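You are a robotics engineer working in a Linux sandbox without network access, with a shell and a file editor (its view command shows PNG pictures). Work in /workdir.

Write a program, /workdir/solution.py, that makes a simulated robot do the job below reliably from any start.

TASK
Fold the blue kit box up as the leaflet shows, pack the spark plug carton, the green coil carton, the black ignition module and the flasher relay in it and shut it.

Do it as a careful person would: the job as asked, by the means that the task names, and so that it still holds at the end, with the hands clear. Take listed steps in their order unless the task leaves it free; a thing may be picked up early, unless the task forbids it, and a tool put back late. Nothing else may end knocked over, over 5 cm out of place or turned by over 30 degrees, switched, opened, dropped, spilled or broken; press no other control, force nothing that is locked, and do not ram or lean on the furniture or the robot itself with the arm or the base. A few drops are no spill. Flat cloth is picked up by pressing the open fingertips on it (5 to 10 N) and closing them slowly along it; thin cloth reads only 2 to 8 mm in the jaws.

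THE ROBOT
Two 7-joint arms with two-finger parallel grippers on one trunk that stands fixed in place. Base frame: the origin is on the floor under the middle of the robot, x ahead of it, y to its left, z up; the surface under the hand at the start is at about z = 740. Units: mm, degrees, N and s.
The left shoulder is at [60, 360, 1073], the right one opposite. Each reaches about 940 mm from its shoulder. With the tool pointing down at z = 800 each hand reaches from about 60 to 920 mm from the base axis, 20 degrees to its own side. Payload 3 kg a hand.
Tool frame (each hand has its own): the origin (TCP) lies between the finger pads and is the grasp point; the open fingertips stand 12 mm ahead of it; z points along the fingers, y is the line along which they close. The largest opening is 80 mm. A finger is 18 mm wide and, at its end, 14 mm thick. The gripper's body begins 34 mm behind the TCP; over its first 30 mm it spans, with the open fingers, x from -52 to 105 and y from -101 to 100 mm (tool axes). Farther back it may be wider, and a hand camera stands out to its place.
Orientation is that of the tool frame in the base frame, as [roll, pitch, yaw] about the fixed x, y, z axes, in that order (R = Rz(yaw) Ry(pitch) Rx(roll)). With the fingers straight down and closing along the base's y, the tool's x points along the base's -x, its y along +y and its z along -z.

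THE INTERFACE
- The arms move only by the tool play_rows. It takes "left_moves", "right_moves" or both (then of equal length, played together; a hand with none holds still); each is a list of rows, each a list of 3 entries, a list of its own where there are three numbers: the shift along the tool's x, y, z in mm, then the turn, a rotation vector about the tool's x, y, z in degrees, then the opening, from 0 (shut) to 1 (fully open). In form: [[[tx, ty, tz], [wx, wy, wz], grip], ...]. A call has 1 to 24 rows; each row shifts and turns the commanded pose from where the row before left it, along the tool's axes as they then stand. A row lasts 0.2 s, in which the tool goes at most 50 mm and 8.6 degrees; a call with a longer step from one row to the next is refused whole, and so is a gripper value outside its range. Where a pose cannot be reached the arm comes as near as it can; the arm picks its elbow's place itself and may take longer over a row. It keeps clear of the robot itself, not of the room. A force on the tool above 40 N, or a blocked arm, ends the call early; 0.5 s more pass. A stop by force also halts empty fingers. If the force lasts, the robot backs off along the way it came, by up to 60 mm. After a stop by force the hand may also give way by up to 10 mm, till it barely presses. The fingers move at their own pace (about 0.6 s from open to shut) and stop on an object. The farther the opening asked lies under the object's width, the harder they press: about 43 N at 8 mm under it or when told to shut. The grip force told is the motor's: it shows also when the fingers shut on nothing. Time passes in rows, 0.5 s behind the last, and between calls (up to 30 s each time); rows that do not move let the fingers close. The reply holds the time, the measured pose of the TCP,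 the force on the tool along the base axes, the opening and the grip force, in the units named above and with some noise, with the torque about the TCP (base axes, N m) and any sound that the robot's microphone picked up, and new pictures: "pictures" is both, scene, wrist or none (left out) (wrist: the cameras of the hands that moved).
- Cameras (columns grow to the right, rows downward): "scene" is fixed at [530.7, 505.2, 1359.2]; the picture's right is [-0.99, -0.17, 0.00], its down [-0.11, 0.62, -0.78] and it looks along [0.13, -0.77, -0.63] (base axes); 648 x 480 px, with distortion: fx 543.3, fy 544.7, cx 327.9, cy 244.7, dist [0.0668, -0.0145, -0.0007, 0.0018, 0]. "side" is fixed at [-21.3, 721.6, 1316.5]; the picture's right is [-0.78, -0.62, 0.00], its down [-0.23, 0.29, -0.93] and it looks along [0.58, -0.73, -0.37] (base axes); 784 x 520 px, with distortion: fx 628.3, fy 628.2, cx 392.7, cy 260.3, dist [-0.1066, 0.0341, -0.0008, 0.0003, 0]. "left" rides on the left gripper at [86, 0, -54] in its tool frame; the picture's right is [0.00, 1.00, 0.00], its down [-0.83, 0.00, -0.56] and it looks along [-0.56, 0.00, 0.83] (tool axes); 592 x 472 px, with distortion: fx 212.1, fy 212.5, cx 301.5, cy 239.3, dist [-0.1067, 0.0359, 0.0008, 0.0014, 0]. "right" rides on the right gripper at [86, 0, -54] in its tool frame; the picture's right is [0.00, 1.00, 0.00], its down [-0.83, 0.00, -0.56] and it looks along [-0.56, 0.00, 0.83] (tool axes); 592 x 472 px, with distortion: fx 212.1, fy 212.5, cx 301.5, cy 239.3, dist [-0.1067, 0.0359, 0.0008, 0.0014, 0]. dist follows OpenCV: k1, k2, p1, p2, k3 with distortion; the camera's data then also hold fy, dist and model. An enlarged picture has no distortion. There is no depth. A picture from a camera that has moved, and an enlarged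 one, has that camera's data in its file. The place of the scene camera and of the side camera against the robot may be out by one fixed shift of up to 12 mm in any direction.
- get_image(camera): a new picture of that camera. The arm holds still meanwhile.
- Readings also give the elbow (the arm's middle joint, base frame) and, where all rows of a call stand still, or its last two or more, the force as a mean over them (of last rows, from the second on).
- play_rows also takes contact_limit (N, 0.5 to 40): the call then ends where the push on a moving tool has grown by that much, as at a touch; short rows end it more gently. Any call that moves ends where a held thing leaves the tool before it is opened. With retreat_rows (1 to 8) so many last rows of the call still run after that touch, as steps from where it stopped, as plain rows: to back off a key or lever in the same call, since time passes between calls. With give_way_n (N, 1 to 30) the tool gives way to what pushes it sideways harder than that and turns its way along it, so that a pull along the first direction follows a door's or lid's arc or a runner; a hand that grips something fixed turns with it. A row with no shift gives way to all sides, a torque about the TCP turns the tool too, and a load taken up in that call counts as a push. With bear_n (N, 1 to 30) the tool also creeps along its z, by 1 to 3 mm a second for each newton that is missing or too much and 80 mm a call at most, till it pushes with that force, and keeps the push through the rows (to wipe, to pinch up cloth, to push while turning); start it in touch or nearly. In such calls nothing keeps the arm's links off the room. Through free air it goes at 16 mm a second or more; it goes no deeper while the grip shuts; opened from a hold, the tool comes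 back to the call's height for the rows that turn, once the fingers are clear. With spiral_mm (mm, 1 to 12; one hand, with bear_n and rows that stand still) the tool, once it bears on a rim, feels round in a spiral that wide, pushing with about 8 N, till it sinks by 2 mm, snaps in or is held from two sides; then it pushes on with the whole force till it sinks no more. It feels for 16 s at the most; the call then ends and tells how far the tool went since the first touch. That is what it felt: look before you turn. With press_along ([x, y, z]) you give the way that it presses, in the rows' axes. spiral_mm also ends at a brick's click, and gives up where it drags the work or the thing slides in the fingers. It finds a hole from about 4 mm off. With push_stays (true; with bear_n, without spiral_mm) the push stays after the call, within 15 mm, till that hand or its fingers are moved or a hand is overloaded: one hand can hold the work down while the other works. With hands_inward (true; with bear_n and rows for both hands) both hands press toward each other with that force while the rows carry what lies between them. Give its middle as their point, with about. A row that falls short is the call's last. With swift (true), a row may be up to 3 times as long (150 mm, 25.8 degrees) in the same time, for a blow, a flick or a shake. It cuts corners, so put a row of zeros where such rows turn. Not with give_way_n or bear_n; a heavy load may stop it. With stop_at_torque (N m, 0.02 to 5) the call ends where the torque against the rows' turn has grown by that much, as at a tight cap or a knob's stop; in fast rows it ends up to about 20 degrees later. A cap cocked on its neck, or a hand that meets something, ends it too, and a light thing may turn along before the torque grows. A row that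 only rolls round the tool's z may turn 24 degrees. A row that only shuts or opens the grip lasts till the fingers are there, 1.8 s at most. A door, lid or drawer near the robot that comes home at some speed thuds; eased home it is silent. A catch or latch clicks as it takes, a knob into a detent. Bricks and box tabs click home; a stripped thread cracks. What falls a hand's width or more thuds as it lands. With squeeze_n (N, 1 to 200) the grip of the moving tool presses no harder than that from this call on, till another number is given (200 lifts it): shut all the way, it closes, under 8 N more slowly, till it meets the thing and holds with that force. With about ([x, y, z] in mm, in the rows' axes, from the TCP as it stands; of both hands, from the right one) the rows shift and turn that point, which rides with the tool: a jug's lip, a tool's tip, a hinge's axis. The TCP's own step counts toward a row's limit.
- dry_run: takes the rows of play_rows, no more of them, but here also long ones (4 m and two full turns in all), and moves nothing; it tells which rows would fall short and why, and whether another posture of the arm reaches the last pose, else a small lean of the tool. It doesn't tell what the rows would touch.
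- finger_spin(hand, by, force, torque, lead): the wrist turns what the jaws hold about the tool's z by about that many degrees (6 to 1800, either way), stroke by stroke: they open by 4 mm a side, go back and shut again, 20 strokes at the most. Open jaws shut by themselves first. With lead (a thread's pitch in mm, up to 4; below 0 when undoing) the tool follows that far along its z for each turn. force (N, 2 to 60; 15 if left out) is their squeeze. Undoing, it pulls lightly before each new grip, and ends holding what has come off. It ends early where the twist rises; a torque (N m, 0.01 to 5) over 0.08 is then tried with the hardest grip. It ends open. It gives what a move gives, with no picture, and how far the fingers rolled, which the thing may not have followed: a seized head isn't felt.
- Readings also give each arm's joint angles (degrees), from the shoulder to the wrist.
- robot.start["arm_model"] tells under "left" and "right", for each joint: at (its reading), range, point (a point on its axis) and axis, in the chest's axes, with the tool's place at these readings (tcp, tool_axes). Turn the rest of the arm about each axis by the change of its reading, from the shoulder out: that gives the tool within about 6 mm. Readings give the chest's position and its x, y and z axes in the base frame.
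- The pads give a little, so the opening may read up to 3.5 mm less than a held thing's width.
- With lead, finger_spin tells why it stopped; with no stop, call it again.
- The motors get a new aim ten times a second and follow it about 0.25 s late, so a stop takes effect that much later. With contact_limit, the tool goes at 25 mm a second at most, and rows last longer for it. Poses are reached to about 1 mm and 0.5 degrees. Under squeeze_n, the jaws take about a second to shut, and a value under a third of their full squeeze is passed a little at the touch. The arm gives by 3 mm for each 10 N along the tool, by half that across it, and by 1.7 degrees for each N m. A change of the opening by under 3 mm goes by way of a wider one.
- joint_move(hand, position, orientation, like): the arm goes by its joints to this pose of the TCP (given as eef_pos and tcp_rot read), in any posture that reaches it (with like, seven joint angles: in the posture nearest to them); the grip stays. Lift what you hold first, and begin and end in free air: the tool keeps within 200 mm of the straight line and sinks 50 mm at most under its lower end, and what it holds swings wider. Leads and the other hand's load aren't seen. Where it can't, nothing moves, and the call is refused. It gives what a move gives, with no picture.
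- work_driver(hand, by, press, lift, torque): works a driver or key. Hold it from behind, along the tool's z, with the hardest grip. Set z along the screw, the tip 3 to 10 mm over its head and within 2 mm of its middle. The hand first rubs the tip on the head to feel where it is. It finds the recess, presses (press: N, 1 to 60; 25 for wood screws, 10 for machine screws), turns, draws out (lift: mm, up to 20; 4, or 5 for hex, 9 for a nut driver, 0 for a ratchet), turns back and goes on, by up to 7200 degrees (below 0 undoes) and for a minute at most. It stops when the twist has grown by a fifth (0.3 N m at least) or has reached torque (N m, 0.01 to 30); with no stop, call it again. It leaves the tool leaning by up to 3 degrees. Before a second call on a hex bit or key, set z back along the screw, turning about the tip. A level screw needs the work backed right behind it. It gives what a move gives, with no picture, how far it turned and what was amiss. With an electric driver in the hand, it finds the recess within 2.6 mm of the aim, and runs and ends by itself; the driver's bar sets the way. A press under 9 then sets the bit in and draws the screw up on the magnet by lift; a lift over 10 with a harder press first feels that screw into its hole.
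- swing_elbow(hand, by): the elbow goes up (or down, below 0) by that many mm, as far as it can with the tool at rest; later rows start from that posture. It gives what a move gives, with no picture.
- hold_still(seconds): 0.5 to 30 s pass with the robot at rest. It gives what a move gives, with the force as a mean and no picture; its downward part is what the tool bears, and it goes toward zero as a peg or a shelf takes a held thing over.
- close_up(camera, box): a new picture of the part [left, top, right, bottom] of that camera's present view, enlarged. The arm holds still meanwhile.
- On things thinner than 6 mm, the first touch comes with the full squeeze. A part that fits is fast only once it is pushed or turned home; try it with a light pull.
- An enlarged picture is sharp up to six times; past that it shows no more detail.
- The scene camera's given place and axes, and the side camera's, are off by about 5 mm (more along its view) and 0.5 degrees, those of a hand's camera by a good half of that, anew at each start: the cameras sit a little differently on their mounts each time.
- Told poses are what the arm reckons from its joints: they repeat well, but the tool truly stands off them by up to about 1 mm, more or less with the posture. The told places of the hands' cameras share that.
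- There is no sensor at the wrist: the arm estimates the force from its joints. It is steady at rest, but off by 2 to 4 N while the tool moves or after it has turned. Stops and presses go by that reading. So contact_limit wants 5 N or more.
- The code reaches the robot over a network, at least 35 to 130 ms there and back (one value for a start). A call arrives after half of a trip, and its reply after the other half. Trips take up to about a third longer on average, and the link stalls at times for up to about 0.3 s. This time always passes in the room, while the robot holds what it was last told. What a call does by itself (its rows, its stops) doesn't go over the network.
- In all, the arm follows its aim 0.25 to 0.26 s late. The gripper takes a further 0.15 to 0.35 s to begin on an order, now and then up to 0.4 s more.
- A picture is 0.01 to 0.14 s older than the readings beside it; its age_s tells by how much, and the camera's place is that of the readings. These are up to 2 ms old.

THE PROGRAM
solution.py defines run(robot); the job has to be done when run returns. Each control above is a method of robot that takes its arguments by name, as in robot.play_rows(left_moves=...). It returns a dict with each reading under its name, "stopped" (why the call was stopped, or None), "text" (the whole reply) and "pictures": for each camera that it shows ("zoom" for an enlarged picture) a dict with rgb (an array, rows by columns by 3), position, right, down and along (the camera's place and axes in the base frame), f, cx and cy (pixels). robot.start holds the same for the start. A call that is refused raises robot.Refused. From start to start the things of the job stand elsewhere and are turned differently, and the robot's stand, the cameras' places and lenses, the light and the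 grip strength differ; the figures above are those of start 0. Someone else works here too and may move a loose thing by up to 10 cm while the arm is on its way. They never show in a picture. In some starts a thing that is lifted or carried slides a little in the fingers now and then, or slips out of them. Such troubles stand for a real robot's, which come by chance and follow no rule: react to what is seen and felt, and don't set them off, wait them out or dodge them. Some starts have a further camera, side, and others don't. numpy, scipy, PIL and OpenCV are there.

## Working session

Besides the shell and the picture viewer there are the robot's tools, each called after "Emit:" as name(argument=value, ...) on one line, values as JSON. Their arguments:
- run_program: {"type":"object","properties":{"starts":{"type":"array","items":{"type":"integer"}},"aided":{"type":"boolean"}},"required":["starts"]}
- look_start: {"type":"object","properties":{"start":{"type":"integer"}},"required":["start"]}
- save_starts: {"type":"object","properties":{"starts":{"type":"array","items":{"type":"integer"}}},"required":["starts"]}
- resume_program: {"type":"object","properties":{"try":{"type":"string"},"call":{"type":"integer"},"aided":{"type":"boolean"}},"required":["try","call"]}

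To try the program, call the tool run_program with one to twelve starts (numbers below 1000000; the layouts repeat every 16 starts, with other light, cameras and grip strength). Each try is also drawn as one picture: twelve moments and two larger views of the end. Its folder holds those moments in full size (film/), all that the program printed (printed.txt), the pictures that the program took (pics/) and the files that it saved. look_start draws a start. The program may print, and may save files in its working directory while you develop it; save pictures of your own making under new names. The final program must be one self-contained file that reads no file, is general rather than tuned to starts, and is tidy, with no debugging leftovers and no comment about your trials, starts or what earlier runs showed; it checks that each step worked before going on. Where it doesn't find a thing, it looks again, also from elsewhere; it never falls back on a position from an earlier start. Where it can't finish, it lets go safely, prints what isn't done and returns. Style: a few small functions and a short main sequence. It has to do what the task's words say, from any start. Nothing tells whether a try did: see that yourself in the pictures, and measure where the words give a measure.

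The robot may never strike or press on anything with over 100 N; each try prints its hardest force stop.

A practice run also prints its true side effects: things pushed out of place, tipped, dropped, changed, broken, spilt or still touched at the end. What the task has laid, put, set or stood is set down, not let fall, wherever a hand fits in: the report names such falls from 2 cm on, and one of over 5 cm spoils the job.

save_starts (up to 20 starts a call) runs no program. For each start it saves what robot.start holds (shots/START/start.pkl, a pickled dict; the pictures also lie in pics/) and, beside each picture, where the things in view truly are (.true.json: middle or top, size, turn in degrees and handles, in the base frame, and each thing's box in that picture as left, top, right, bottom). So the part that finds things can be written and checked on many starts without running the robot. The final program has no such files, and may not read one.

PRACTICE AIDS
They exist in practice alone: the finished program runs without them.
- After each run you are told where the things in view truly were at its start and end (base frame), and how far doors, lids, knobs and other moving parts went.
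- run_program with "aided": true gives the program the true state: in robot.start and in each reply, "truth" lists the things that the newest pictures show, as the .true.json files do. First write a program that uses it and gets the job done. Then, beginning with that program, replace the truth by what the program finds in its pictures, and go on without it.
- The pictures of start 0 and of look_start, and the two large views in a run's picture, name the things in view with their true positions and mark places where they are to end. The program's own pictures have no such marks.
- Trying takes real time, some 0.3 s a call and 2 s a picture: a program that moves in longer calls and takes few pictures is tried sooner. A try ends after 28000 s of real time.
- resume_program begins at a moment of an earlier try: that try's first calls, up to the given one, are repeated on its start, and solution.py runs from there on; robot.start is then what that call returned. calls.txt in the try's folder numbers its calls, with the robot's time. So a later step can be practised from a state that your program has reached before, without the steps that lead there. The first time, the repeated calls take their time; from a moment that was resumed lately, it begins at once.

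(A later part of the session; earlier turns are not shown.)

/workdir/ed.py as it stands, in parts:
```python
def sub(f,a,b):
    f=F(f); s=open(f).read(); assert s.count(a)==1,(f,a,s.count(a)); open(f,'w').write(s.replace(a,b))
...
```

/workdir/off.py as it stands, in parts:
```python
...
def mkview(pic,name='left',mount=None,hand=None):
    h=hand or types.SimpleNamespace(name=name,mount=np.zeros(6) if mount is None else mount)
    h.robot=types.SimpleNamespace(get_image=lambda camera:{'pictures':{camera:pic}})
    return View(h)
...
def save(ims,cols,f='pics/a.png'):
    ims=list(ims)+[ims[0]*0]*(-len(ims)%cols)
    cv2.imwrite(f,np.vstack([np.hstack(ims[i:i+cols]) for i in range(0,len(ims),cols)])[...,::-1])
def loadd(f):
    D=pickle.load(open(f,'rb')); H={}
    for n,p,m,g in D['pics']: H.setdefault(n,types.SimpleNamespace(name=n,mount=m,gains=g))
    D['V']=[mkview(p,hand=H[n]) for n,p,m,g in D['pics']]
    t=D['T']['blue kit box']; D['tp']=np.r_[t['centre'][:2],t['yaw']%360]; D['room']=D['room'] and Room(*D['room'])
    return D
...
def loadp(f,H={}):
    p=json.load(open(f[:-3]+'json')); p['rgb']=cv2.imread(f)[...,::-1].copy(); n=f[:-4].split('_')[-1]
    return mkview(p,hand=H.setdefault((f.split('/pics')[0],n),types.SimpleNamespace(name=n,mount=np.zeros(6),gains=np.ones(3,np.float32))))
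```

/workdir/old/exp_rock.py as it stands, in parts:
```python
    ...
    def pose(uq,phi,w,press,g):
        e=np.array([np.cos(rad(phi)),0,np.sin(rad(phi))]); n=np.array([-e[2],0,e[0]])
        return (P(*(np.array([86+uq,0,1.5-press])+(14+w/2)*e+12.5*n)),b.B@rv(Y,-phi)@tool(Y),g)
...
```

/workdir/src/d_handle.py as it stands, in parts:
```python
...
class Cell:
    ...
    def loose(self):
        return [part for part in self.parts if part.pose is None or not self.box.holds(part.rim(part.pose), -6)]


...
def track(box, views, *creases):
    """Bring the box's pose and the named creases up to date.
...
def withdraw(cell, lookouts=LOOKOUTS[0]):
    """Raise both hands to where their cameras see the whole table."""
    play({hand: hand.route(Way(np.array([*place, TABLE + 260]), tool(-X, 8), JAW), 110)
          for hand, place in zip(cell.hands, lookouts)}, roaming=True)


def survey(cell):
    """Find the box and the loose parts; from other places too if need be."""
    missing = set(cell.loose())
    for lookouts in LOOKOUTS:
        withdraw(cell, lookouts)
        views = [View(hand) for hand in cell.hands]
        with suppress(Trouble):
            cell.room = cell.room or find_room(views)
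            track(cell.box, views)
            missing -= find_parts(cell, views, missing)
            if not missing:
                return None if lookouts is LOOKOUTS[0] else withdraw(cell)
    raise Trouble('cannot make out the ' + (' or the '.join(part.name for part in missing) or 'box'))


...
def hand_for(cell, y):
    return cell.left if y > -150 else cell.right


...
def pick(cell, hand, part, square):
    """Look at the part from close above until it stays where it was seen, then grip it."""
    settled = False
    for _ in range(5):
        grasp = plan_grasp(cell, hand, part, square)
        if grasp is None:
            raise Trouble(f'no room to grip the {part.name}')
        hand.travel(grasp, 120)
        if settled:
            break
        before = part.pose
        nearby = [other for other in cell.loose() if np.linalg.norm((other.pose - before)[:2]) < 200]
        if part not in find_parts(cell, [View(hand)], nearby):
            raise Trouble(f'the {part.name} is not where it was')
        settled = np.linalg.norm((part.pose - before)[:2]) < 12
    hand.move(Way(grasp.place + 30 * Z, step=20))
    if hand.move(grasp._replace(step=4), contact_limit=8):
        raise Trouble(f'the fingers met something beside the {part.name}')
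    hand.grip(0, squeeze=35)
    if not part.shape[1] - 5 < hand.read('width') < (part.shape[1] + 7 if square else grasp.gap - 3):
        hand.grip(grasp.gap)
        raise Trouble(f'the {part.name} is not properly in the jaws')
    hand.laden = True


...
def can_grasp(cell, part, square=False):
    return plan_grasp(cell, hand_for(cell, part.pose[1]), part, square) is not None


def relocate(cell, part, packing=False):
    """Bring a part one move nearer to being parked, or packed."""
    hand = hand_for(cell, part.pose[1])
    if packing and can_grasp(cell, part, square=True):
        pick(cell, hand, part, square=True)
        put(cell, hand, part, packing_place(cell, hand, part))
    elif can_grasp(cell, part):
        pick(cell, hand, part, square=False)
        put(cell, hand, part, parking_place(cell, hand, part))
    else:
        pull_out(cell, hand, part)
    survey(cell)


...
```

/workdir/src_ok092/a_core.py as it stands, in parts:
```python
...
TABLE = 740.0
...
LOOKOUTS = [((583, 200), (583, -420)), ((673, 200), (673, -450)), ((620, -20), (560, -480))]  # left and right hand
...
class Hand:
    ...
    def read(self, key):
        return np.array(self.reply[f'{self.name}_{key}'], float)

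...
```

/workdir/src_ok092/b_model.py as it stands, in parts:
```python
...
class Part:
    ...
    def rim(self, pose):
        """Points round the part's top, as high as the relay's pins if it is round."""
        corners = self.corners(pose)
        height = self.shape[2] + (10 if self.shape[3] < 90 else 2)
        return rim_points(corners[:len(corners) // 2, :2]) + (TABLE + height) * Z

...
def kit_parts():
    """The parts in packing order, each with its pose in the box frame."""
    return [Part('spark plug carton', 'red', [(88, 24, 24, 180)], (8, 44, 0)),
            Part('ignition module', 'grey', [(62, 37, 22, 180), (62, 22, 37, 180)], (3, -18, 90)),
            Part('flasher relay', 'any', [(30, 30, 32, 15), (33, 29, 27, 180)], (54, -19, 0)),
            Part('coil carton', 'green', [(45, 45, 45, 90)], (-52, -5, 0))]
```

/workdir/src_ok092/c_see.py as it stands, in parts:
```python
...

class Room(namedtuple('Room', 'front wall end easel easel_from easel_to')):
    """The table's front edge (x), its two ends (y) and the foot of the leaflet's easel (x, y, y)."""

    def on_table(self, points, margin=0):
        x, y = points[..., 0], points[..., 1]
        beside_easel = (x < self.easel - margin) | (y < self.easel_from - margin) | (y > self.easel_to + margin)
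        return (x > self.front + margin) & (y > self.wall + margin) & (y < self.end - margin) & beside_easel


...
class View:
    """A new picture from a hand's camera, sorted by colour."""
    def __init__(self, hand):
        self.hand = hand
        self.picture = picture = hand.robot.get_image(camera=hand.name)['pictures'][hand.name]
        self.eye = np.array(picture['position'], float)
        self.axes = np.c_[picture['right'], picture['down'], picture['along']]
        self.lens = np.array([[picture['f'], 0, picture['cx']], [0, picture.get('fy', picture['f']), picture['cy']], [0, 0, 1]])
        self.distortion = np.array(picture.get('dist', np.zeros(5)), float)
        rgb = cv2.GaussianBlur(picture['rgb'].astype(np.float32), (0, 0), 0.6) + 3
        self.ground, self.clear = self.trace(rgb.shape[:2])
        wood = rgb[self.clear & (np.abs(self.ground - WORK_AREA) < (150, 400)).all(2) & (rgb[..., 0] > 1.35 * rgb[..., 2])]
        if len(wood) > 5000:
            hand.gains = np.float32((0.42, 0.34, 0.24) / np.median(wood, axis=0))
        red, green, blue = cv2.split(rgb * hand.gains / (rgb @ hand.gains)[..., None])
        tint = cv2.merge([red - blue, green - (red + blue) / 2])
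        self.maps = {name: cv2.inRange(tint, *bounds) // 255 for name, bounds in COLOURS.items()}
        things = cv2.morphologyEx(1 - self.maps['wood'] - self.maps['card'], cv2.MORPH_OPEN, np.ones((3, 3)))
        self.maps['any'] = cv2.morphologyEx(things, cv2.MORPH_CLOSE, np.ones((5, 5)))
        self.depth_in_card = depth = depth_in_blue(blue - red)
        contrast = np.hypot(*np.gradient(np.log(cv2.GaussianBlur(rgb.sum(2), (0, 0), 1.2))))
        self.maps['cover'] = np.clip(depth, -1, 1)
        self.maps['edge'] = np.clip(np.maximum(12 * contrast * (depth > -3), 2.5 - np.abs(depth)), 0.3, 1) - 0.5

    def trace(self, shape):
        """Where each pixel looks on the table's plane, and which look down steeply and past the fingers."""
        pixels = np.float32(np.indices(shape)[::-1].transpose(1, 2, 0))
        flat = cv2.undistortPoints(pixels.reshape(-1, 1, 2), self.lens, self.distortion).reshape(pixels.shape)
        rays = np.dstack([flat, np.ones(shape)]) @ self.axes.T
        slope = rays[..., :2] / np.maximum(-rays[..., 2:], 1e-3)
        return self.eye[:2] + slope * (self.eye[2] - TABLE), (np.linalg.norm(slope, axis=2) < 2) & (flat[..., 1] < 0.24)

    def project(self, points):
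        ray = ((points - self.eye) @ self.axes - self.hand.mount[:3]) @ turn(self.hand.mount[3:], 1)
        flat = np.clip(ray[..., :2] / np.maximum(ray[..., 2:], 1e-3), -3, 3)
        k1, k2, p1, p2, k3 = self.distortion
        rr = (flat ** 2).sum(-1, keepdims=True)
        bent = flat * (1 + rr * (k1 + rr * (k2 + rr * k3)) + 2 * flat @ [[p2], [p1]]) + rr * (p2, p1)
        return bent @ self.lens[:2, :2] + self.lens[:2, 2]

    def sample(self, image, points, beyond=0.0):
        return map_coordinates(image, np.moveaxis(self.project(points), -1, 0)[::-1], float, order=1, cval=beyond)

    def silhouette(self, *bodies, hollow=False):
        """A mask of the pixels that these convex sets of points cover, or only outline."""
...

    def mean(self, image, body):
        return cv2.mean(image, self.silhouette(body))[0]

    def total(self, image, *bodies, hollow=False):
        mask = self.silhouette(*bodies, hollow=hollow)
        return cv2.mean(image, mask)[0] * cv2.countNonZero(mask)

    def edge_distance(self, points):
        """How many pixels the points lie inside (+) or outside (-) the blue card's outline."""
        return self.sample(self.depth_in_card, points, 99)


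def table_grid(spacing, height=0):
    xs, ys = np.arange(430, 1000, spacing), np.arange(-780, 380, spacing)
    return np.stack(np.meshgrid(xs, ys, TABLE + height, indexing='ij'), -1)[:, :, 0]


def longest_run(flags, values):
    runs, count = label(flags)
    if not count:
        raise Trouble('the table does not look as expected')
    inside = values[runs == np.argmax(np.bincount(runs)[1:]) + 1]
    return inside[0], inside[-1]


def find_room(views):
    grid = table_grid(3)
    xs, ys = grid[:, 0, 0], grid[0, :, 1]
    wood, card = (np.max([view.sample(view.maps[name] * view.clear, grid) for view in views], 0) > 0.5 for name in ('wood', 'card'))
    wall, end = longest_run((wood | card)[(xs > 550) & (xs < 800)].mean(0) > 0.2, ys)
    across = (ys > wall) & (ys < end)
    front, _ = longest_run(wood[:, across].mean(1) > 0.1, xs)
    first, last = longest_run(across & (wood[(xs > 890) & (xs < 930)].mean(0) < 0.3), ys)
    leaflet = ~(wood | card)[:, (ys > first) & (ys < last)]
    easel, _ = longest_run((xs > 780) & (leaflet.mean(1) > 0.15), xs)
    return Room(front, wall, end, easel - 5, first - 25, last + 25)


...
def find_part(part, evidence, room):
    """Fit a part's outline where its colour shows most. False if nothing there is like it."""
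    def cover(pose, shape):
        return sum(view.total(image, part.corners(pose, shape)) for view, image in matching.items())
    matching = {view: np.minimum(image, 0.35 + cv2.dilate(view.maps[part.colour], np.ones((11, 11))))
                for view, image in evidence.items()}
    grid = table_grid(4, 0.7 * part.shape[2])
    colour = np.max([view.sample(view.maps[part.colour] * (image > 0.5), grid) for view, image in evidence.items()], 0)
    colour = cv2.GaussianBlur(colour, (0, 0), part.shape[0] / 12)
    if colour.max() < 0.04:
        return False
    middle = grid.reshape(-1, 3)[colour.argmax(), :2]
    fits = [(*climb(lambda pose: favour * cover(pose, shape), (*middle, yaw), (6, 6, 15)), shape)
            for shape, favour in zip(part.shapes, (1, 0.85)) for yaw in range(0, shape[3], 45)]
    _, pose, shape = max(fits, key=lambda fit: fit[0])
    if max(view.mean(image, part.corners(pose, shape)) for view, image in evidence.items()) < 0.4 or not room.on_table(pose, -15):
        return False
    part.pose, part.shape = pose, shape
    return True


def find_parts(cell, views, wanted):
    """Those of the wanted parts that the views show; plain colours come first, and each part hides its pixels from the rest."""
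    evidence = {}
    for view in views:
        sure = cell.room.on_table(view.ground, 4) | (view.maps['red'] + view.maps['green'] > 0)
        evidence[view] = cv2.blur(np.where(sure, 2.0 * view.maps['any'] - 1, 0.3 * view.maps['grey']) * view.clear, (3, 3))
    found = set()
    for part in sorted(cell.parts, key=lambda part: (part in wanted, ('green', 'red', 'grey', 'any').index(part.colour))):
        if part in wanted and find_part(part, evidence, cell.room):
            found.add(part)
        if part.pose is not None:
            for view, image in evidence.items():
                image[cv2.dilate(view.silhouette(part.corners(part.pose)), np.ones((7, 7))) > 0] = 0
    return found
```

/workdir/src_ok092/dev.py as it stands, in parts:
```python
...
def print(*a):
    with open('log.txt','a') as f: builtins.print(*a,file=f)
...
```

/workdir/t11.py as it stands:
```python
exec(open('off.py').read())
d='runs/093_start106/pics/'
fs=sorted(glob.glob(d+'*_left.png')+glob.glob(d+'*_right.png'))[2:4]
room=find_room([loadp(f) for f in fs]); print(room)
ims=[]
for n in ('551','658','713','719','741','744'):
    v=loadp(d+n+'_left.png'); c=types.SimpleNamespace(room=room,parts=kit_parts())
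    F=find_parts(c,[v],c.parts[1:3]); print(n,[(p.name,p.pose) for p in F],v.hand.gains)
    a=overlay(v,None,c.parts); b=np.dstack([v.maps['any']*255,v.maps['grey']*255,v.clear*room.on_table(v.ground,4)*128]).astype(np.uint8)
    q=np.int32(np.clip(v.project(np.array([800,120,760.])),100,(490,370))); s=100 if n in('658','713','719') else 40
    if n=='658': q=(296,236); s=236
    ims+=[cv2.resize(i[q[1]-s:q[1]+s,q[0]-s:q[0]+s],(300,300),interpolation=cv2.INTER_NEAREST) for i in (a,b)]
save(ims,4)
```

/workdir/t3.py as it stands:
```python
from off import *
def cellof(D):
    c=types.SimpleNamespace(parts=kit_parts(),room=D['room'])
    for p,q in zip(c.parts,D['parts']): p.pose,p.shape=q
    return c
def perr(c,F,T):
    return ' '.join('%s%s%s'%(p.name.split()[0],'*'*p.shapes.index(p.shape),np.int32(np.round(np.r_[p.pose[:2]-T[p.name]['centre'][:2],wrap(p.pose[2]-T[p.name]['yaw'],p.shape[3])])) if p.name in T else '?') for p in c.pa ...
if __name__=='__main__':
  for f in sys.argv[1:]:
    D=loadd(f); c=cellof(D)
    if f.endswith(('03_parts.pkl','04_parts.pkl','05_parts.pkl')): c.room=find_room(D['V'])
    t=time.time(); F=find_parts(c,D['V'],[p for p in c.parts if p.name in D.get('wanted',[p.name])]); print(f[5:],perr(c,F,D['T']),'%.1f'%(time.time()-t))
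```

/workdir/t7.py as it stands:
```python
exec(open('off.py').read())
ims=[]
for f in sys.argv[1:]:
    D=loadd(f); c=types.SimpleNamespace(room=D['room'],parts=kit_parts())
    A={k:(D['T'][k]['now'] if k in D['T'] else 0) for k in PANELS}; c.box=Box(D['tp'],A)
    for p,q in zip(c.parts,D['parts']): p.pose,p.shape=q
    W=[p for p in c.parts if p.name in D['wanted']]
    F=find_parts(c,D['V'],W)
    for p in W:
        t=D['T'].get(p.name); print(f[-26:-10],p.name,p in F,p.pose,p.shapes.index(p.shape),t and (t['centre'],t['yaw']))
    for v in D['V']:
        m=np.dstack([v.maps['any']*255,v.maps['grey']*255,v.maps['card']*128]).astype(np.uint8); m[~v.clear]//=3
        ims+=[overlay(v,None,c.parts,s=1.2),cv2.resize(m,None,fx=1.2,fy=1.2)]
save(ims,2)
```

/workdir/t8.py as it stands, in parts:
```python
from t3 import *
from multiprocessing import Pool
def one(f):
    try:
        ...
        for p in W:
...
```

```bash
cd /workdir && ls runs/093_start106/pics/*.png | sed 's/.*\///' | tr '\n' ' ' | cut -c1-1800; cat > t13.py <<'E'
exec(open('off.py').read())
d='runs/093_start106/pics/'
fs=sorted(glob.glob(d+'*_left.png')+glob.glob(d+'*_right.png'))
ims=[]
for f in fs[2:6]:
    v=loadp(f); a=v.picture['rgb'].copy(); a[~v.clear]=a[~v.clear]*0.7; ims.append(a); print(f,v.eye)
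save(ims,2)
E
python3 t13.py
```

```text
000_left.png 000_right.png 000_scene.png 000_side.png 013_left.png 014_right.png 025_right.png 051_left.png 052_right.png 059_left.png 078_left.png 079_right.png 099_left.png 100_right.png 121_left.png 122_right.png 124_left.png 125_right.png 149_left.png 164_left.png 168_left.png 181_right.png 187_right.png 194_right.png 205_left.png 206_right.png 218_right.png 232_right.png 241_left.png 242_right.png 244_left.png 245_right.png 257_right.png 270_right.png 277_left.png 278_right.png 281_left.png 282_right.png 298_left.png 314_left.png 317_left.png 339_left.png 347_left.png 348_right.png 364_left.png 417_left.png 427_left.png 428_right.png 442_left.png 443_right.png 452_left.png 460_right.png 468_right.png 471_right.png 478_right.png 491_left.png 492_right.png 504_right.png 516_right.png 519_right.png 531_right.png 534_right.png 545_right.png 551_left.png 552_right.png 554_left.png 555_right.png 564_left.png 580_right.png 590_left.png 591_right.png 598_right.png 610_left.png 611_right.png 615_right.png 636_left.png 637_right.png 658_left.png 687_left.png 688_right.png 690_left.png 691_right.png 696_left.png 697_right.png 702_left.png 703_right.png 713_left.png 719_left.png 741_left.png 742_right.png 744_left.png 745_right.png 748_left.png 749_right.png 
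runs/093_start106/pics/013_left.png [ 489.5  200.1 1041.7]
runs/093_start106/pics/014_right.png [ 490.6 -421.  1042.5]
runs/093_start106/pics/025_right.png [ 659.6 -498.5  914.1]
runs/093_start106/pics/051_left.png [ 490.3  201.  1042.5]
```

View /workdir/pics/a.png

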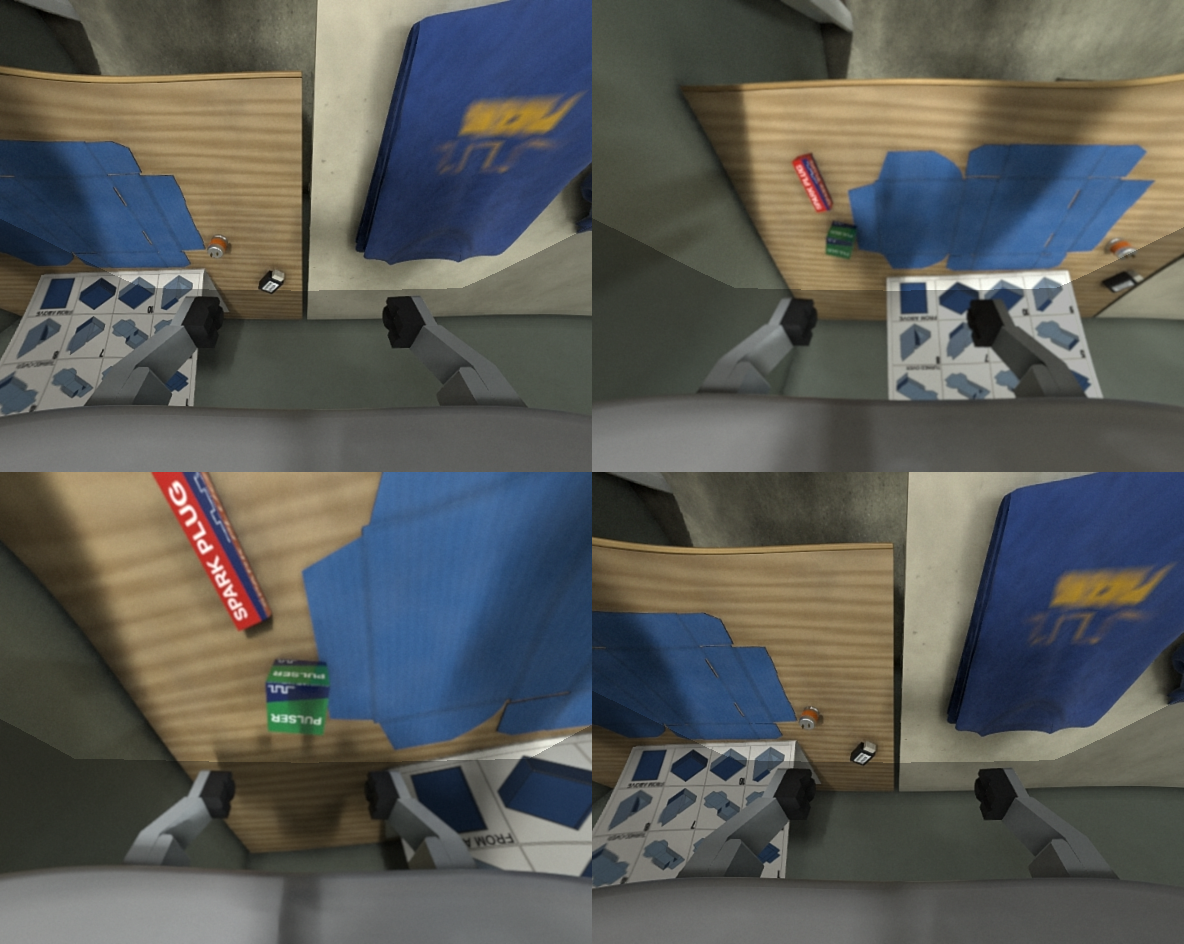

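```bash
cd /workdir && cp -r src src_ok093 && cat ed.py && cat > e1.py <<'E'
from ed import *
sub('c',"""'Room', 'front wall end easel easel_from easel_to')):
    \"\"\"The table's front edge (x), its two ends (y) and the foot of the leaflet's easel (x, y, y).\"\"\"""",
"""'Room', 'front rear wall end easel easel_from easel_to')):
    \"\"\"The table's long edges (x), its two ends (y) and the foot of the leaflet's easel (x, y, y).\"\"\"""")
sub('c',"""        return (x > self.front + margin) & (y > self.wall + margin) & (y < self.end - margin) & beside_easel""",
"""        return beside_easel & (np.min([x - self.front, self.rear - x, y - self.wall, self.end - y], 0) > margin)""")
sub('c',"""        red, green, blue = cv2.split(rgb * hand.gains / (rgb @ hand.gains)[..., None])
""","""        brightness = rgb @ hand.gains
        red, green, blue = cv2.split(rgb * hand.gains / brightness[..., None])
""")
sub('c',"""        things = cv2.morph""","""        self.maps['black'] = self.maps['grey'] * (brightness < 0.6)
        things = cv2.morph""")
sub('c',"""        return self.eye[:2] + slope * (self.eye[2] - TABLE), (np.linalg.norm(slope, axis=2) < 2) & (flat[..., 1] < 0.24)""",
"""        past_fingers = flat[..., 1] < np.where(np.abs(flat[..., 0]) < self.hand.gap / 250, 0.7, 0.24)
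        return self.eye[:2] + slope * (self.eye[2] - TABLE), (np.linalg.norm(slope, axis=2) < 2) & past_fingers""")
sub('c',"np.arange(430, 1000, spacing)","np.arange(430, 1030, spacing)")
sub('c',"    front, _ = longest_run(","    front, rear = longest_run(")
sub('c',"Room(front, wall,","Room(front, rear, wall,")
sub('c',"('green', 'red', 'grey', 'any')","('green', 'red', 'black', 'any')")
sub('b',"'ignition module', 'grey'","'ignition module', 'black'")
sub('d',"""    missing = set(cell.loose())
    for lookouts in LOOKOUTS:
        withdraw(cell, lookouts)
        views = [View(hand) for hand in cell.hands]
        with suppress(Trouble):
            cell.room = cell.room or find_room(views)
            track(cell.box, views)
            missing -= find_parts(cell, views, missing)
""","""    views, missing = [], (loose := set(cell.loose()))
    for lookouts in LOOKOUTS:
        withdraw(cell, lookouts)
        views += [View(hand) for hand in cell.hands]
        with suppress(Trouble):
            cell.room = cell.room or find_room(views)
            track(cell.box, views[-2:])
            missing = loose - find_parts(cell, views, loose)
""")
sub('d',"""        nearby = [other for other in cell.loose() if np.linalg.norm((other.pose - before)[:2]) < 200]
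        if part not in find_parts(cell, [View(hand)], nearby):""","""        if not find_parts(cell, [View(hand)], [part]):""")
sub('d',"""    hand = hand_for(cell, part.pose[1])
    if packing and""","""    if not can_grasp(cell, part):
        close = [other for other in cell.loose() if cdist(other.rim(other.pose), part.rim(part.pose)).min() < 45]
        part, packing = next((other for other in close if can_grasp(cell, other)), part), False
    hand = hand_for(cell, part.pose[1])
    if packing and""")
sub('d','"""Bring a part one move nearer to being parked, or packed."""','"""Bring a part one move nearer to being parked, or packed; a neighbour that hems it in goes first."""')
E
python3 e1.py
# old dumps have 6-field rooms
sed -i "s/D\['room'\]=D\['room'\] and Room(\*D\['room'\])/r=D['room']; D['room']=r and Room(*(r if len(r)==7 else (r[0],1027,*r[1:])))/" off.py
time python3 t8.py runs/09*/d*_parts.pkl; python3 t11.py
```

```text
def sub(f,a,b):
    f=F(f); s=open(f).read(); assert s.count(a)==1,(f,a,s.count(a)); open(f,'w').write(s.replace(a,b))
def between(f,a,z,b):
    f=F(f); s=open(f).read(); i=s.index(a); j=s.index(z,i) if z else len(s); open(f,'w').write(s[:i]+b+s[j:])
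def F(f):
    import glob
    return glob.glob('/workdir/src/%s_*.py'%f)[0] if len(f)==1 else '/workdir/src/'+f
[]
real	0m4.938s
user	0m8.133s
sys	0m1.344s
Traceback (most recent call last):
  File "/workdir/t11.py", line 4, in <module>
    room=find_room([loadp(f) for f in fs]); print(room)
                    ~~~~~^^^
  File "<string>", line 36, in loadp
  File "<string>", line 8, in mkview
  File "all", line 356, in __init__
  File "all", line 378, in trace
AttributeError: 'types.SimpleNamespace' object has no attribute 'gap'
```

View /workdir/pics/a.png

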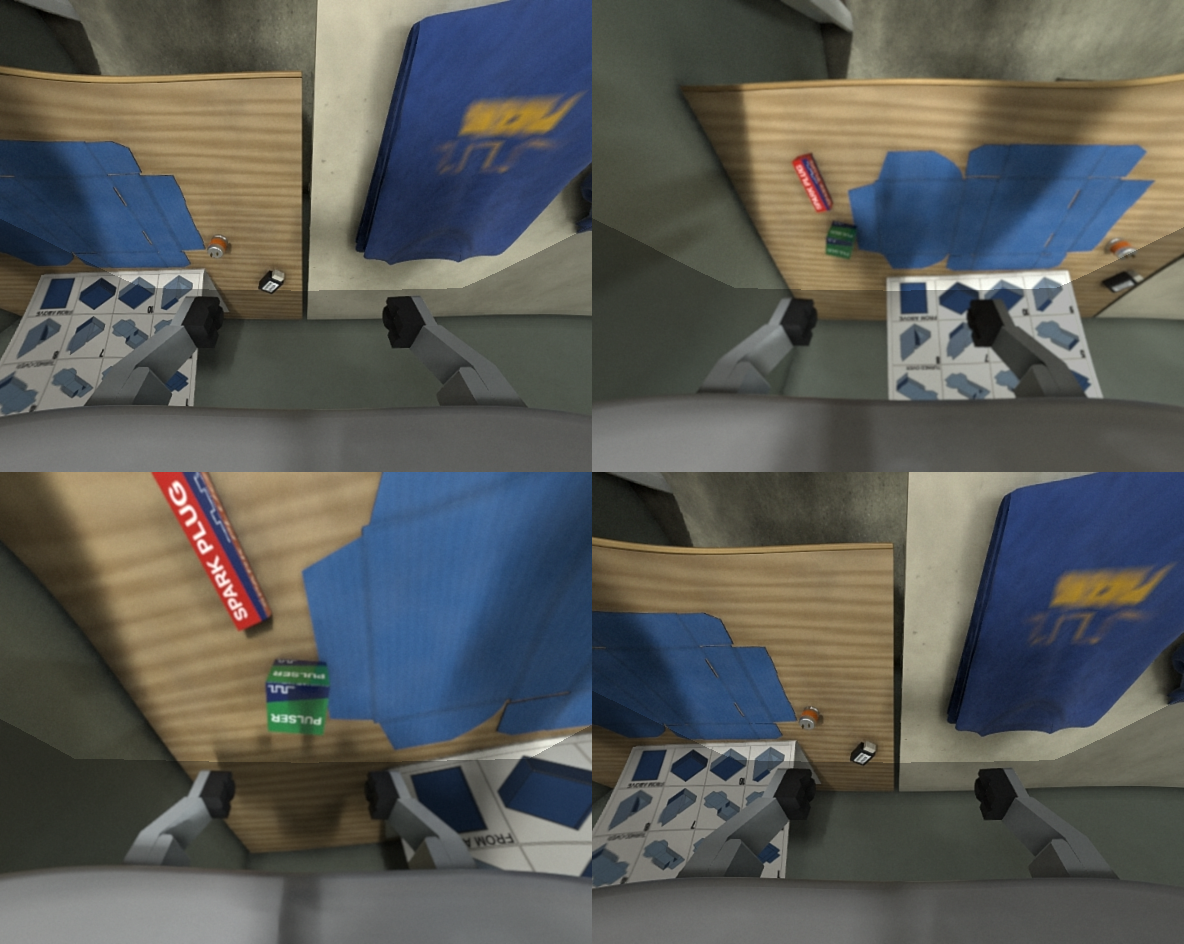

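```bash
cd /workdir && sed -i "s/^    h.robot=types/    h.gap=80 if pic['position'][2]>1000 else 46; h.robot=types/" off.py && time python3 t8.py runs/09*/d*_parts.pkl; python3 t11.py
```

```text
coil carton 1 27 median [2.06 0.5 ] p90 [3.82 1.35]
coil carton 2 154 median [2.4 1.5] p90 [5.64 4.  ]
flasher relay 1 26 median [1.64 4.12] p90 [4.45 6.25]
flasher relay 2 144 median [2.76 3.75] p90 [5.7  6.75]
ignition module 1 19 median [2.58 1.  ] p90 [4.99 4.4 ]
ignition module 2 131 median [2.55 2.5 ] p90 [6.4 7. ]
spark plug carton 1 21 median [1.8  0.75] p90 [5.6 1.5]
spark plug carton 2 127 median [2.16 0.  ] p90 [5.11 1.5 ]
[('092_start100/d0016', 'flash', 1, 685, 7, 0), ('092_start101/d0566', 'flash', 2, -1, 0, 0), ('092_start101/d0569', 'flash', 2, -1, 0, 0), ('092_start101/d0601', 'flash', 2, -1, 0, 0), ('092_start101/d0604', 'flash', 2, -1, 0, 0), ('092_start109/d0051', 'ignit', 1, 799, 52, 0), ('092_start109/d0479', 'ignit', 2, -1, 0, 0), ('092_start109/d0653', 'ignit', 2, -1, 0, 0), ('092_start96/d0577', 'ignit', 2, -1, 0, 0), ('092_start96/d0603', 'ignit', 2, -1, 0, 0)]
Room(front=np.float64(499.0), rear=np.float64(1027.0), wall=np.float64(-684.0), end=np.float64(204.0), easel=np.float64(839.0), easel_from=np.float64(-463.0), easel_to=np.float64(10.0))
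551 [('ignition module', array([880.8, 135.6, -22.5])), ('flasher relay', array([768., 121.,   0.]))] [0. 0. 0.]
658 [('ignition module', array([886.  , 131.  , -33.75]))] [0. 0. 0.]
713 [('ignition module', array([844.  , 137.9 ,   3.75])), ('flasher relay', array([771.  , 120.  , -11.25]))] [0. 0. 0.]
719 [('ignition module', array([842.9 , 138.5 ,   0.75])), ('flasher relay', array([771.6, 120. ,  -9. ]))] [0. 0. 0.]
741 [('ignition module', array([771. , 133.4,  52.5])), ('flasher relay', array([ 565.9 , -162.5 ,   39.75]))] [0. 0. 0.]
744 [('flasher relay', array([754. , 114.9,  21. ])), ('ignition module', array([779.1, 146.6,  13.5]))] [0. 0. 0.]
real	1m28.700s
user	2m44.986s
sys	0m3.913s
```

View /workdir/pics/a.png

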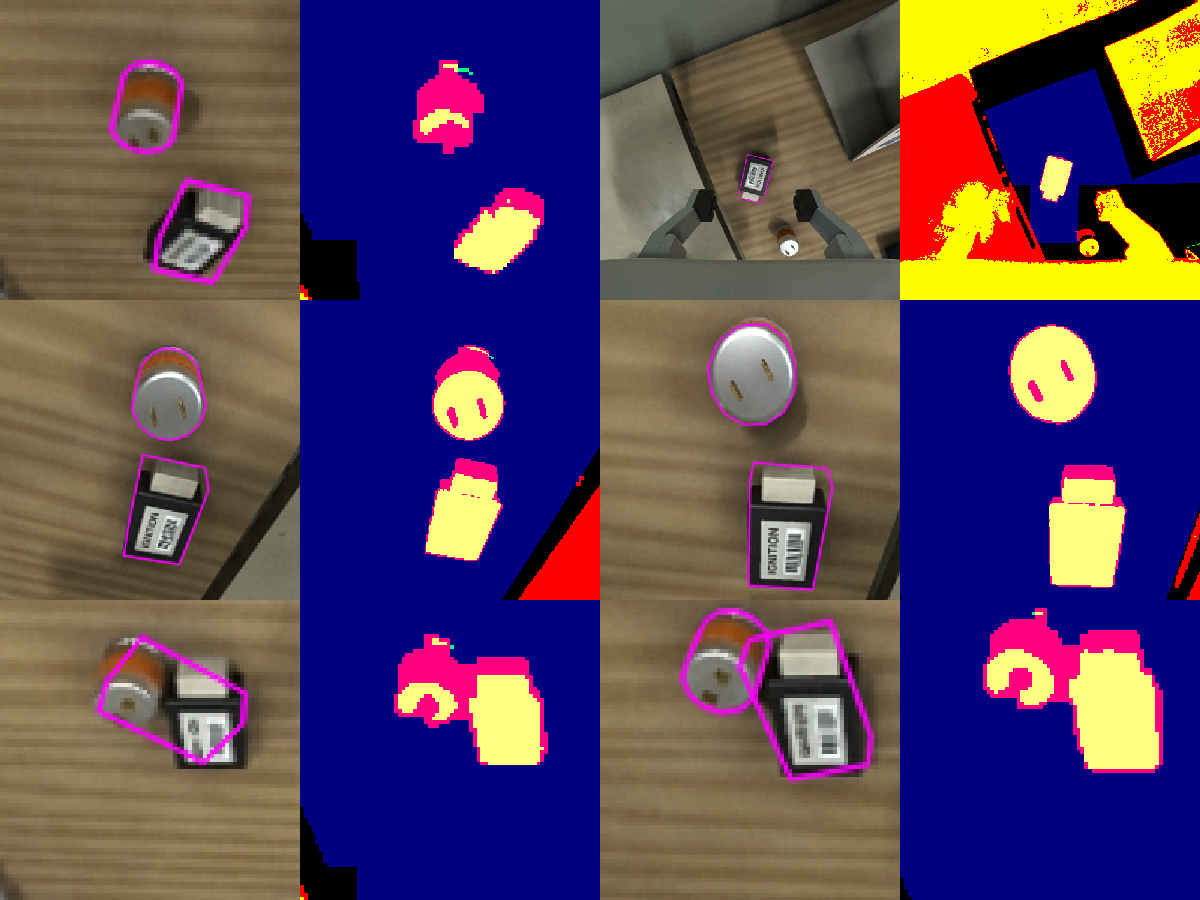

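```bash
cd /workdir && grep -hE '^  #(16|51) parts' runs/092_start100/log.txt runs/092_start109/log.txt; grep -h NOT runs/092_*/log.txt | cut -c1-120; sed -i "s/v.maps\['grey'\]\*255/v.maps['black']*255/; s/s=1.2/s=0.8/; s/fx=1.2,fy=1.2/fx=0.8,fy=0.8/" t7.py; python3 t7.py runs/092_start100/d0016_parts.pkl runs/092_start109/d0051_parts.pkl
```

```text
  #16 parts coil[648 -488 6]e[3 -4 0] flasher[497 -515 -2]e[-102 -677 7]
  #51 parts spark[629 -483 3]e[3 -5 1] ignition[495 -606 90]e[-147 -785 -52]
  #566 parts NOT:flasher coil[771 -532 1]e[1 0 2] spark[606 -520 0]e[0 0 1] ignition[637 189 2]e[0 0 2]
  #569 parts NOT:flasher
  #601 parts NOT:flasher coil[771 -533 -1]e[2 0 -2] ignition[636 189 -1]e[0 0 -2]
  #604 parts NOT:flasher
2_start100/d0016 spark plug carton True [ 808.9 -501.1   39. ] 0 ([805.0, -496.0, 752.0], -141.0)
2_start100/d0016 ignition module False [765.  195.9 -90. ] 0 ([762.0, 197.0, 751.0], 96.0)
2_start100/d0016 flasher relay True [ 497.9  -515.9    -2.25] 0 ([600.0, 161.0, 760.0], -24.0)
2_start100/d0016 coil carton True [ 648.9 -488.6    6. ] 0 ([646.0, -485.0, 762.0], 96.0)
2_start109/d0051 spark plug carton True [ 629.   -483.6     3.75] 0 ([626.0, -479.0, 754.0], 3.0)
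2_start109/d0051 ignition module True [ 495.6 -606.9   90. ] 0 ([643.0, 178.0, 751.0], -38.0)
2_start109/d0051 flasher relay False [782.5 122.5  15. ] 0 ([784.0, 125.0, 760.0], -126.0)
2_start109/d0051 coil carton False [ 754.6 -552.5    0. ] 0 ([755.0, -547.0, 762.0], 0.0)
```

View /workdir/pics/a.png

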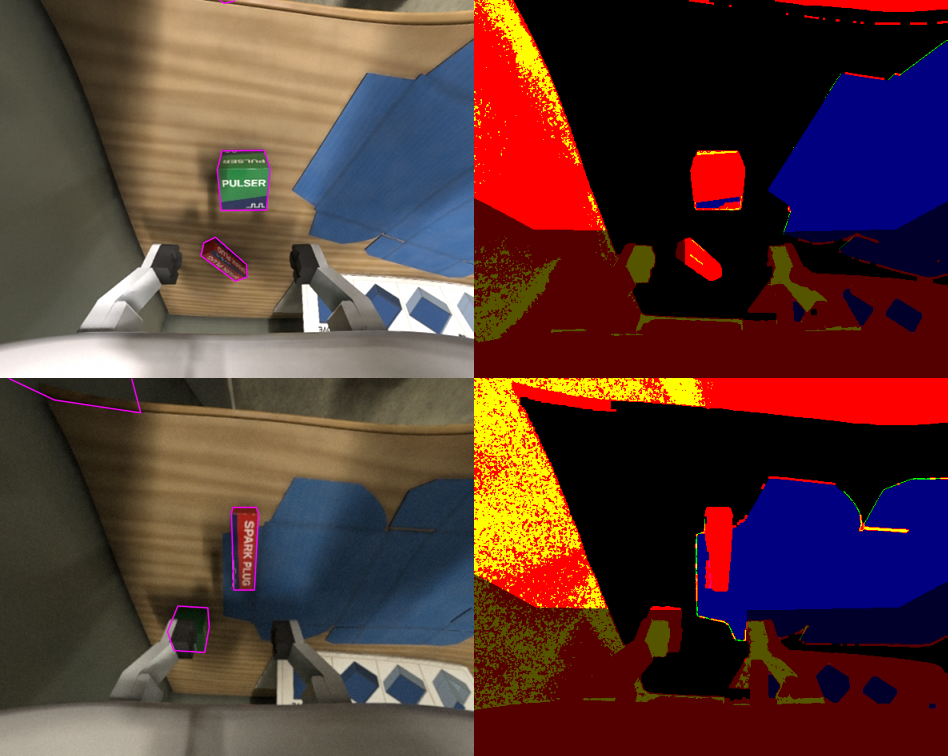

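```bash
cd /workdir && cat > e1.py <<'E'
from ed import *
sub('c',"""    def mean(self, image, body):
        return cv2.mean(image, self.silhouette(body))[0]

""","")
sub('c',"""    def edge_distance(self""","""    def mean(self, image, body):
        return self.total(image, body) / (1 + cv2.contourArea(cv2.convexHull(np.float32(self.project(body)))))

    def edge_distance(self""")
E
python3 e1.py; python3 t7.py runs/092_start109/d0479_parts.pkl runs/092_start96/d0577_parts.pkl
```

```text
2_start109/d0479 spark plug carton True [ 636.4 -568.9   90. ] 0 ([636.0, -566.0, 752.0], -90.0)
2_start109/d0479 ignition module False [648.   191.     2.25] 0 ([647.0, 189.0, 751.0], 1.0)
2_start109/d0479 flasher relay True [786.1 125.   16.5] 0 ([784.0, 125.0, 760.0], -126.0)
2_start109/d0479 coil carton True [ 755. -550.    0.] 0 ([755.0, -547.0, 762.0], 0.0)
92_start96/d0577 spark plug carton True [ 573.3 -540.6    0. ] 0 ([574.0, -540.0, 752.0], 0.0)
92_start96/d0577 ignition module False [665.9  131.9   86.25] 0 ([665.0, 133.0, 751.0], 89.0)
92_start96/d0577 flasher relay True [810.    68.    18.75] 0 ([805.0, 75.0, 760.0], -27.0)
92_start96/d0577 coil carton True [ 798.4 -543.4    0. ] 0 ([797.0, -541.0, 762.0], -87.0)
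```

View /workdir/pics/a.png

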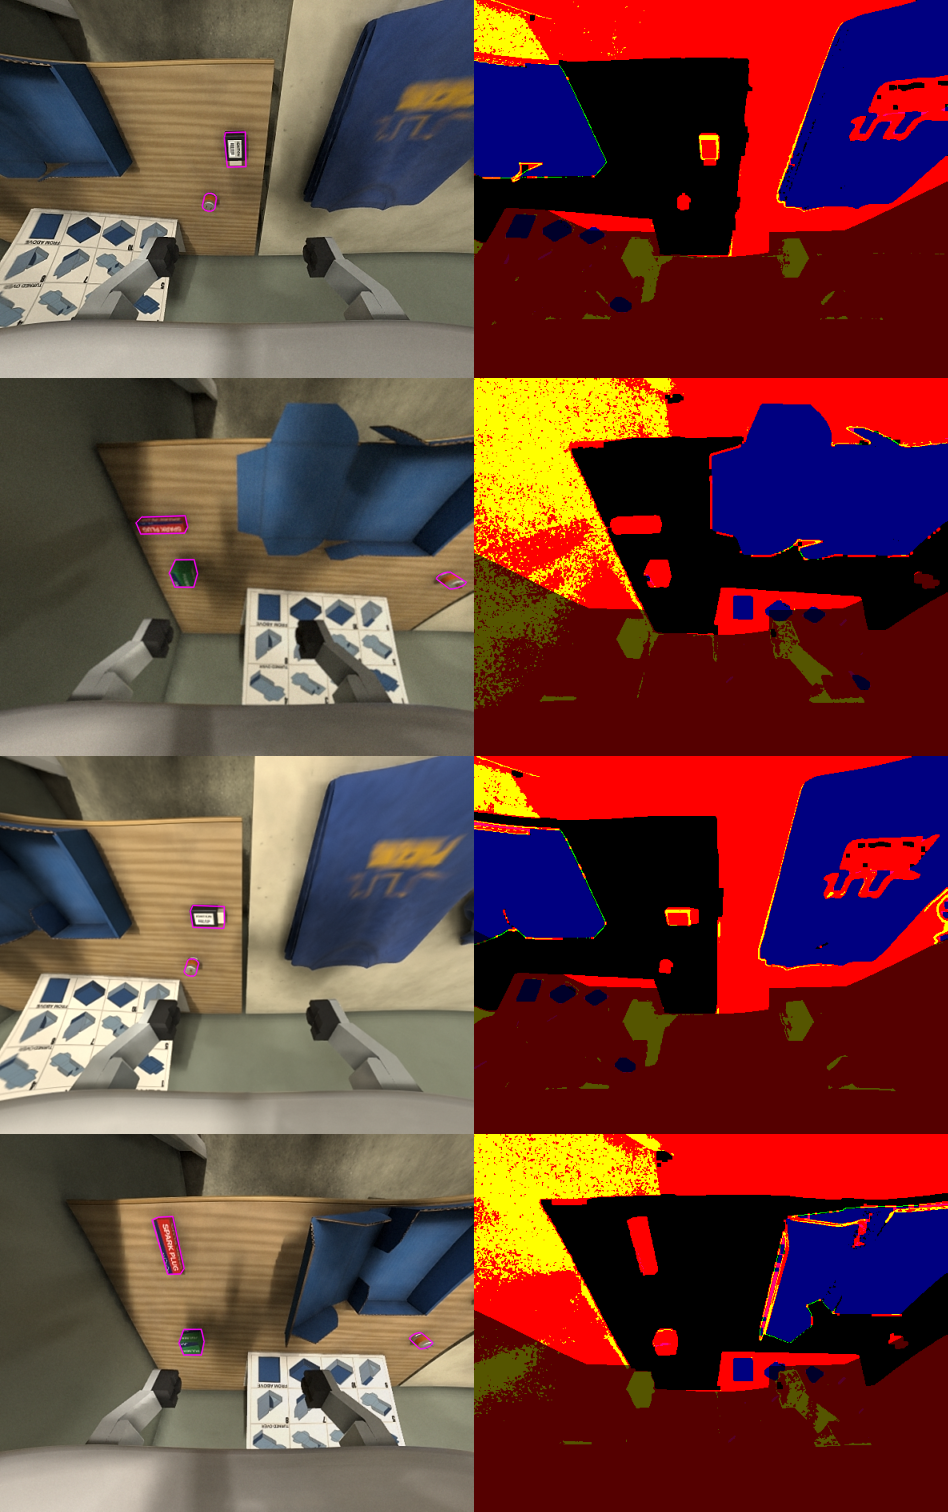

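```bash
cd /workdir && cat > e1.py <<'E'
from ed import *
sub('c',"""    colour = np.max([view.sample(view.maps[part.colour] * (image > 0.5), grid) for view, image in evidence.items()], 0)""",
"""    colour = np.max([view.sample(image > 0.5, grid) for view, image in matching.items()], 0)""")
E
python3 e1.py; time python3 t8.py runs/09*/d*_parts.pkl
cat > t14.py <<'E'
exec(open('off.py').read())
d='runs/093_start106/pics/'
fs=sorted(glob.glob(d+'*_left.png')+glob.glob(d+'*_right.png'))
room=find_room([loadp(f) for f in fs[2:4]])
V=[loadp(f) for f in fs[-6:]]
for k in (2,4,6):
    c=types.SimpleNamespace(room=room,parts=kit_parts()); F=find_parts(c,V[:k],c.parts); print(k,[(p.name,p.pose,p.shapes.index(p.shape)) for p in c.parts if p in F])
E
python3 t14.py
```

```text
coil carton 1 25 median [2.04 1.  ] p90 [4.36 1.8 ]
coil carton 2 154 median [2.5 1.5] p90 [5.59 3.75]
flasher relay 1 25 median [1.6  3.75] p90 [4.17 6.  ]
flasher relay 2 144 median [2.76 3.75] p90 [5.7  6.75]
ignition module 1 18 median [2.39 1.  ] p90 [4.02 2.1 ]
ignition module 2 135 median [2.4  2.25] p90 [6.2 6.5]
spark plug carton 1 20 median [1.63 0.62] p90 [5.39 1.25]
spark plug carton 2 127 median [2.24 0.  ] p90 [5.26 1.  ]
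[('092_start101/d0566', 'flash', 2, -1, 0, 0), ('092_start101/d0569', 'flash', 2, -1, 0, 0), ('092_start101/d0601', 'flash', 2, -1, 0, 0), ('092_start101/d0604', 'flash', 2, -1, 0, 0), ('092_start105/d0479', 'ignit', 2, 3, 13, 0)]
2 [('spark plug carton', array([ 587. , -160.9,    1.5]), 0), ('ignition module', array([776.5, 143.2,  22.5]), 0), ('coil carton', array([ 768. , -537.5,    0. ]), 0)]
4 [('spark plug carton', array([ 586.1 , -159.9 ,    2.25]), 0), ('ignition module', array([779.5, 145. ,  15. ]), 0), ('coil carton', array([ 771.1, -539. ,    0. ]), 0)]
6 [('spark plug carton', array([ 585.5 , -160.  ,    3.75]), 0), ('ignition module', array([779.5 , 146.5 ,  12.75]), 0), ('coil carton', array([ 771.5, -538.9,    0. ]), 0)]
real	1m24.571s
user	2m36.271s
sys	0m3.948s
```

```bash
cd /workdir && cat >> t14.py <<'E'
_c=climb
def climb(s,st,steps):
    r=_c(s,st,steps); print('  seed',np.array(st),r); return r
for k in (2,6):
    print(k); F=find_parts(c,V[:k],c.parts[2:3])
for f in ('566','569'):
    D=loadd('runs/092_start101/d0%s_parts.pkl'%f); c=types.SimpleNamespace(room=D['room'],parts=kit_parts())
    for p,q in zip(c.parts,D['parts']): p.pose,p.shape=q
    print(f,D['T']['flasher relay']['centre']); find_parts(c,D['V'],c.parts[2:3])
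E
python3 t14.py | tail -n +4; python3 t7.py runs/092_start101/d0566_parts.pkl >/dev/null
```

```text
2
  seed [750. 108.   0.] (134.77777777777777, array([753.  , 117.  ,  18.75]))
  seed [750. 108.   0.] (111.91666666666663, array([756.  , 120.  ,  50.25]))
  seed [750. 108.  45.] (111.91666666666663, array([756.  , 120.  ,  50.25]))
  seed [750. 108.  90.] (103.13333333333335, array([756. , 122.4, 105. ]))
  seed [750. 108. 135.] (103.13333333333335, array([756. , 122.4, 105. ]))
6
  seed [894.  -8.   0.] (532.799999999998, array([871.5 , -35.  ,  26.25]))
  seed [894.  -8.   0.] (525.2338888888873, array([879., -35.,   0.]))
  seed [894.  -8.  45.] (525.2338888888873, array([879., -35.,   0.]))
  seed [894.  -8.  90.] (540.741666666665, array([876.9, -36.5,  97.5]))
  seed [894.  -8. 135.] (540.741666666665, array([876.9, -36.5,  97.5]))
566 [532.0, 210.0, 760.0]
  seed [ 726. -316.    0.] (-149.11111111111114, array([ 750. , -316. ,    7.5]))
  seed [ 726. -316.    0.] (-174.72222222222217, array([ 750., -316.,   21.]))
  seed [ 726. -316.   45.] (-178.68888888888884, array([ 756.6, -314.2,   22.5]))
  seed [ 726. -316.   90.] (-174.91111111111107, array([ 747. , -316. ,  112.5]))
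  seed [ 726. -316.  135.] (-174.91111111111107, array([ 747. , -316. ,  112.5]))
569 [532.0, 210.0, 760.0]
  seed [874.  16.   0.] (272.2999999999993, array([869.5 ,  -2.  ,  -2.25]))
  seed [874.  16.   0.] (276.0422222222223, array([876.1 ,   1.  ,  11.25]))
  seed [874.  16.  45.] (276.0422222222223, array([876.1 ,   1.  ,  11.25]))
  seed [874.  16.  90.] (279.76333333333343, array([874.  ,  -0.5 , 101.25]))
  seed [874.  16. 135.] (279.76333333333343, array([874.  ,  -0.5 , 101.25]))
```

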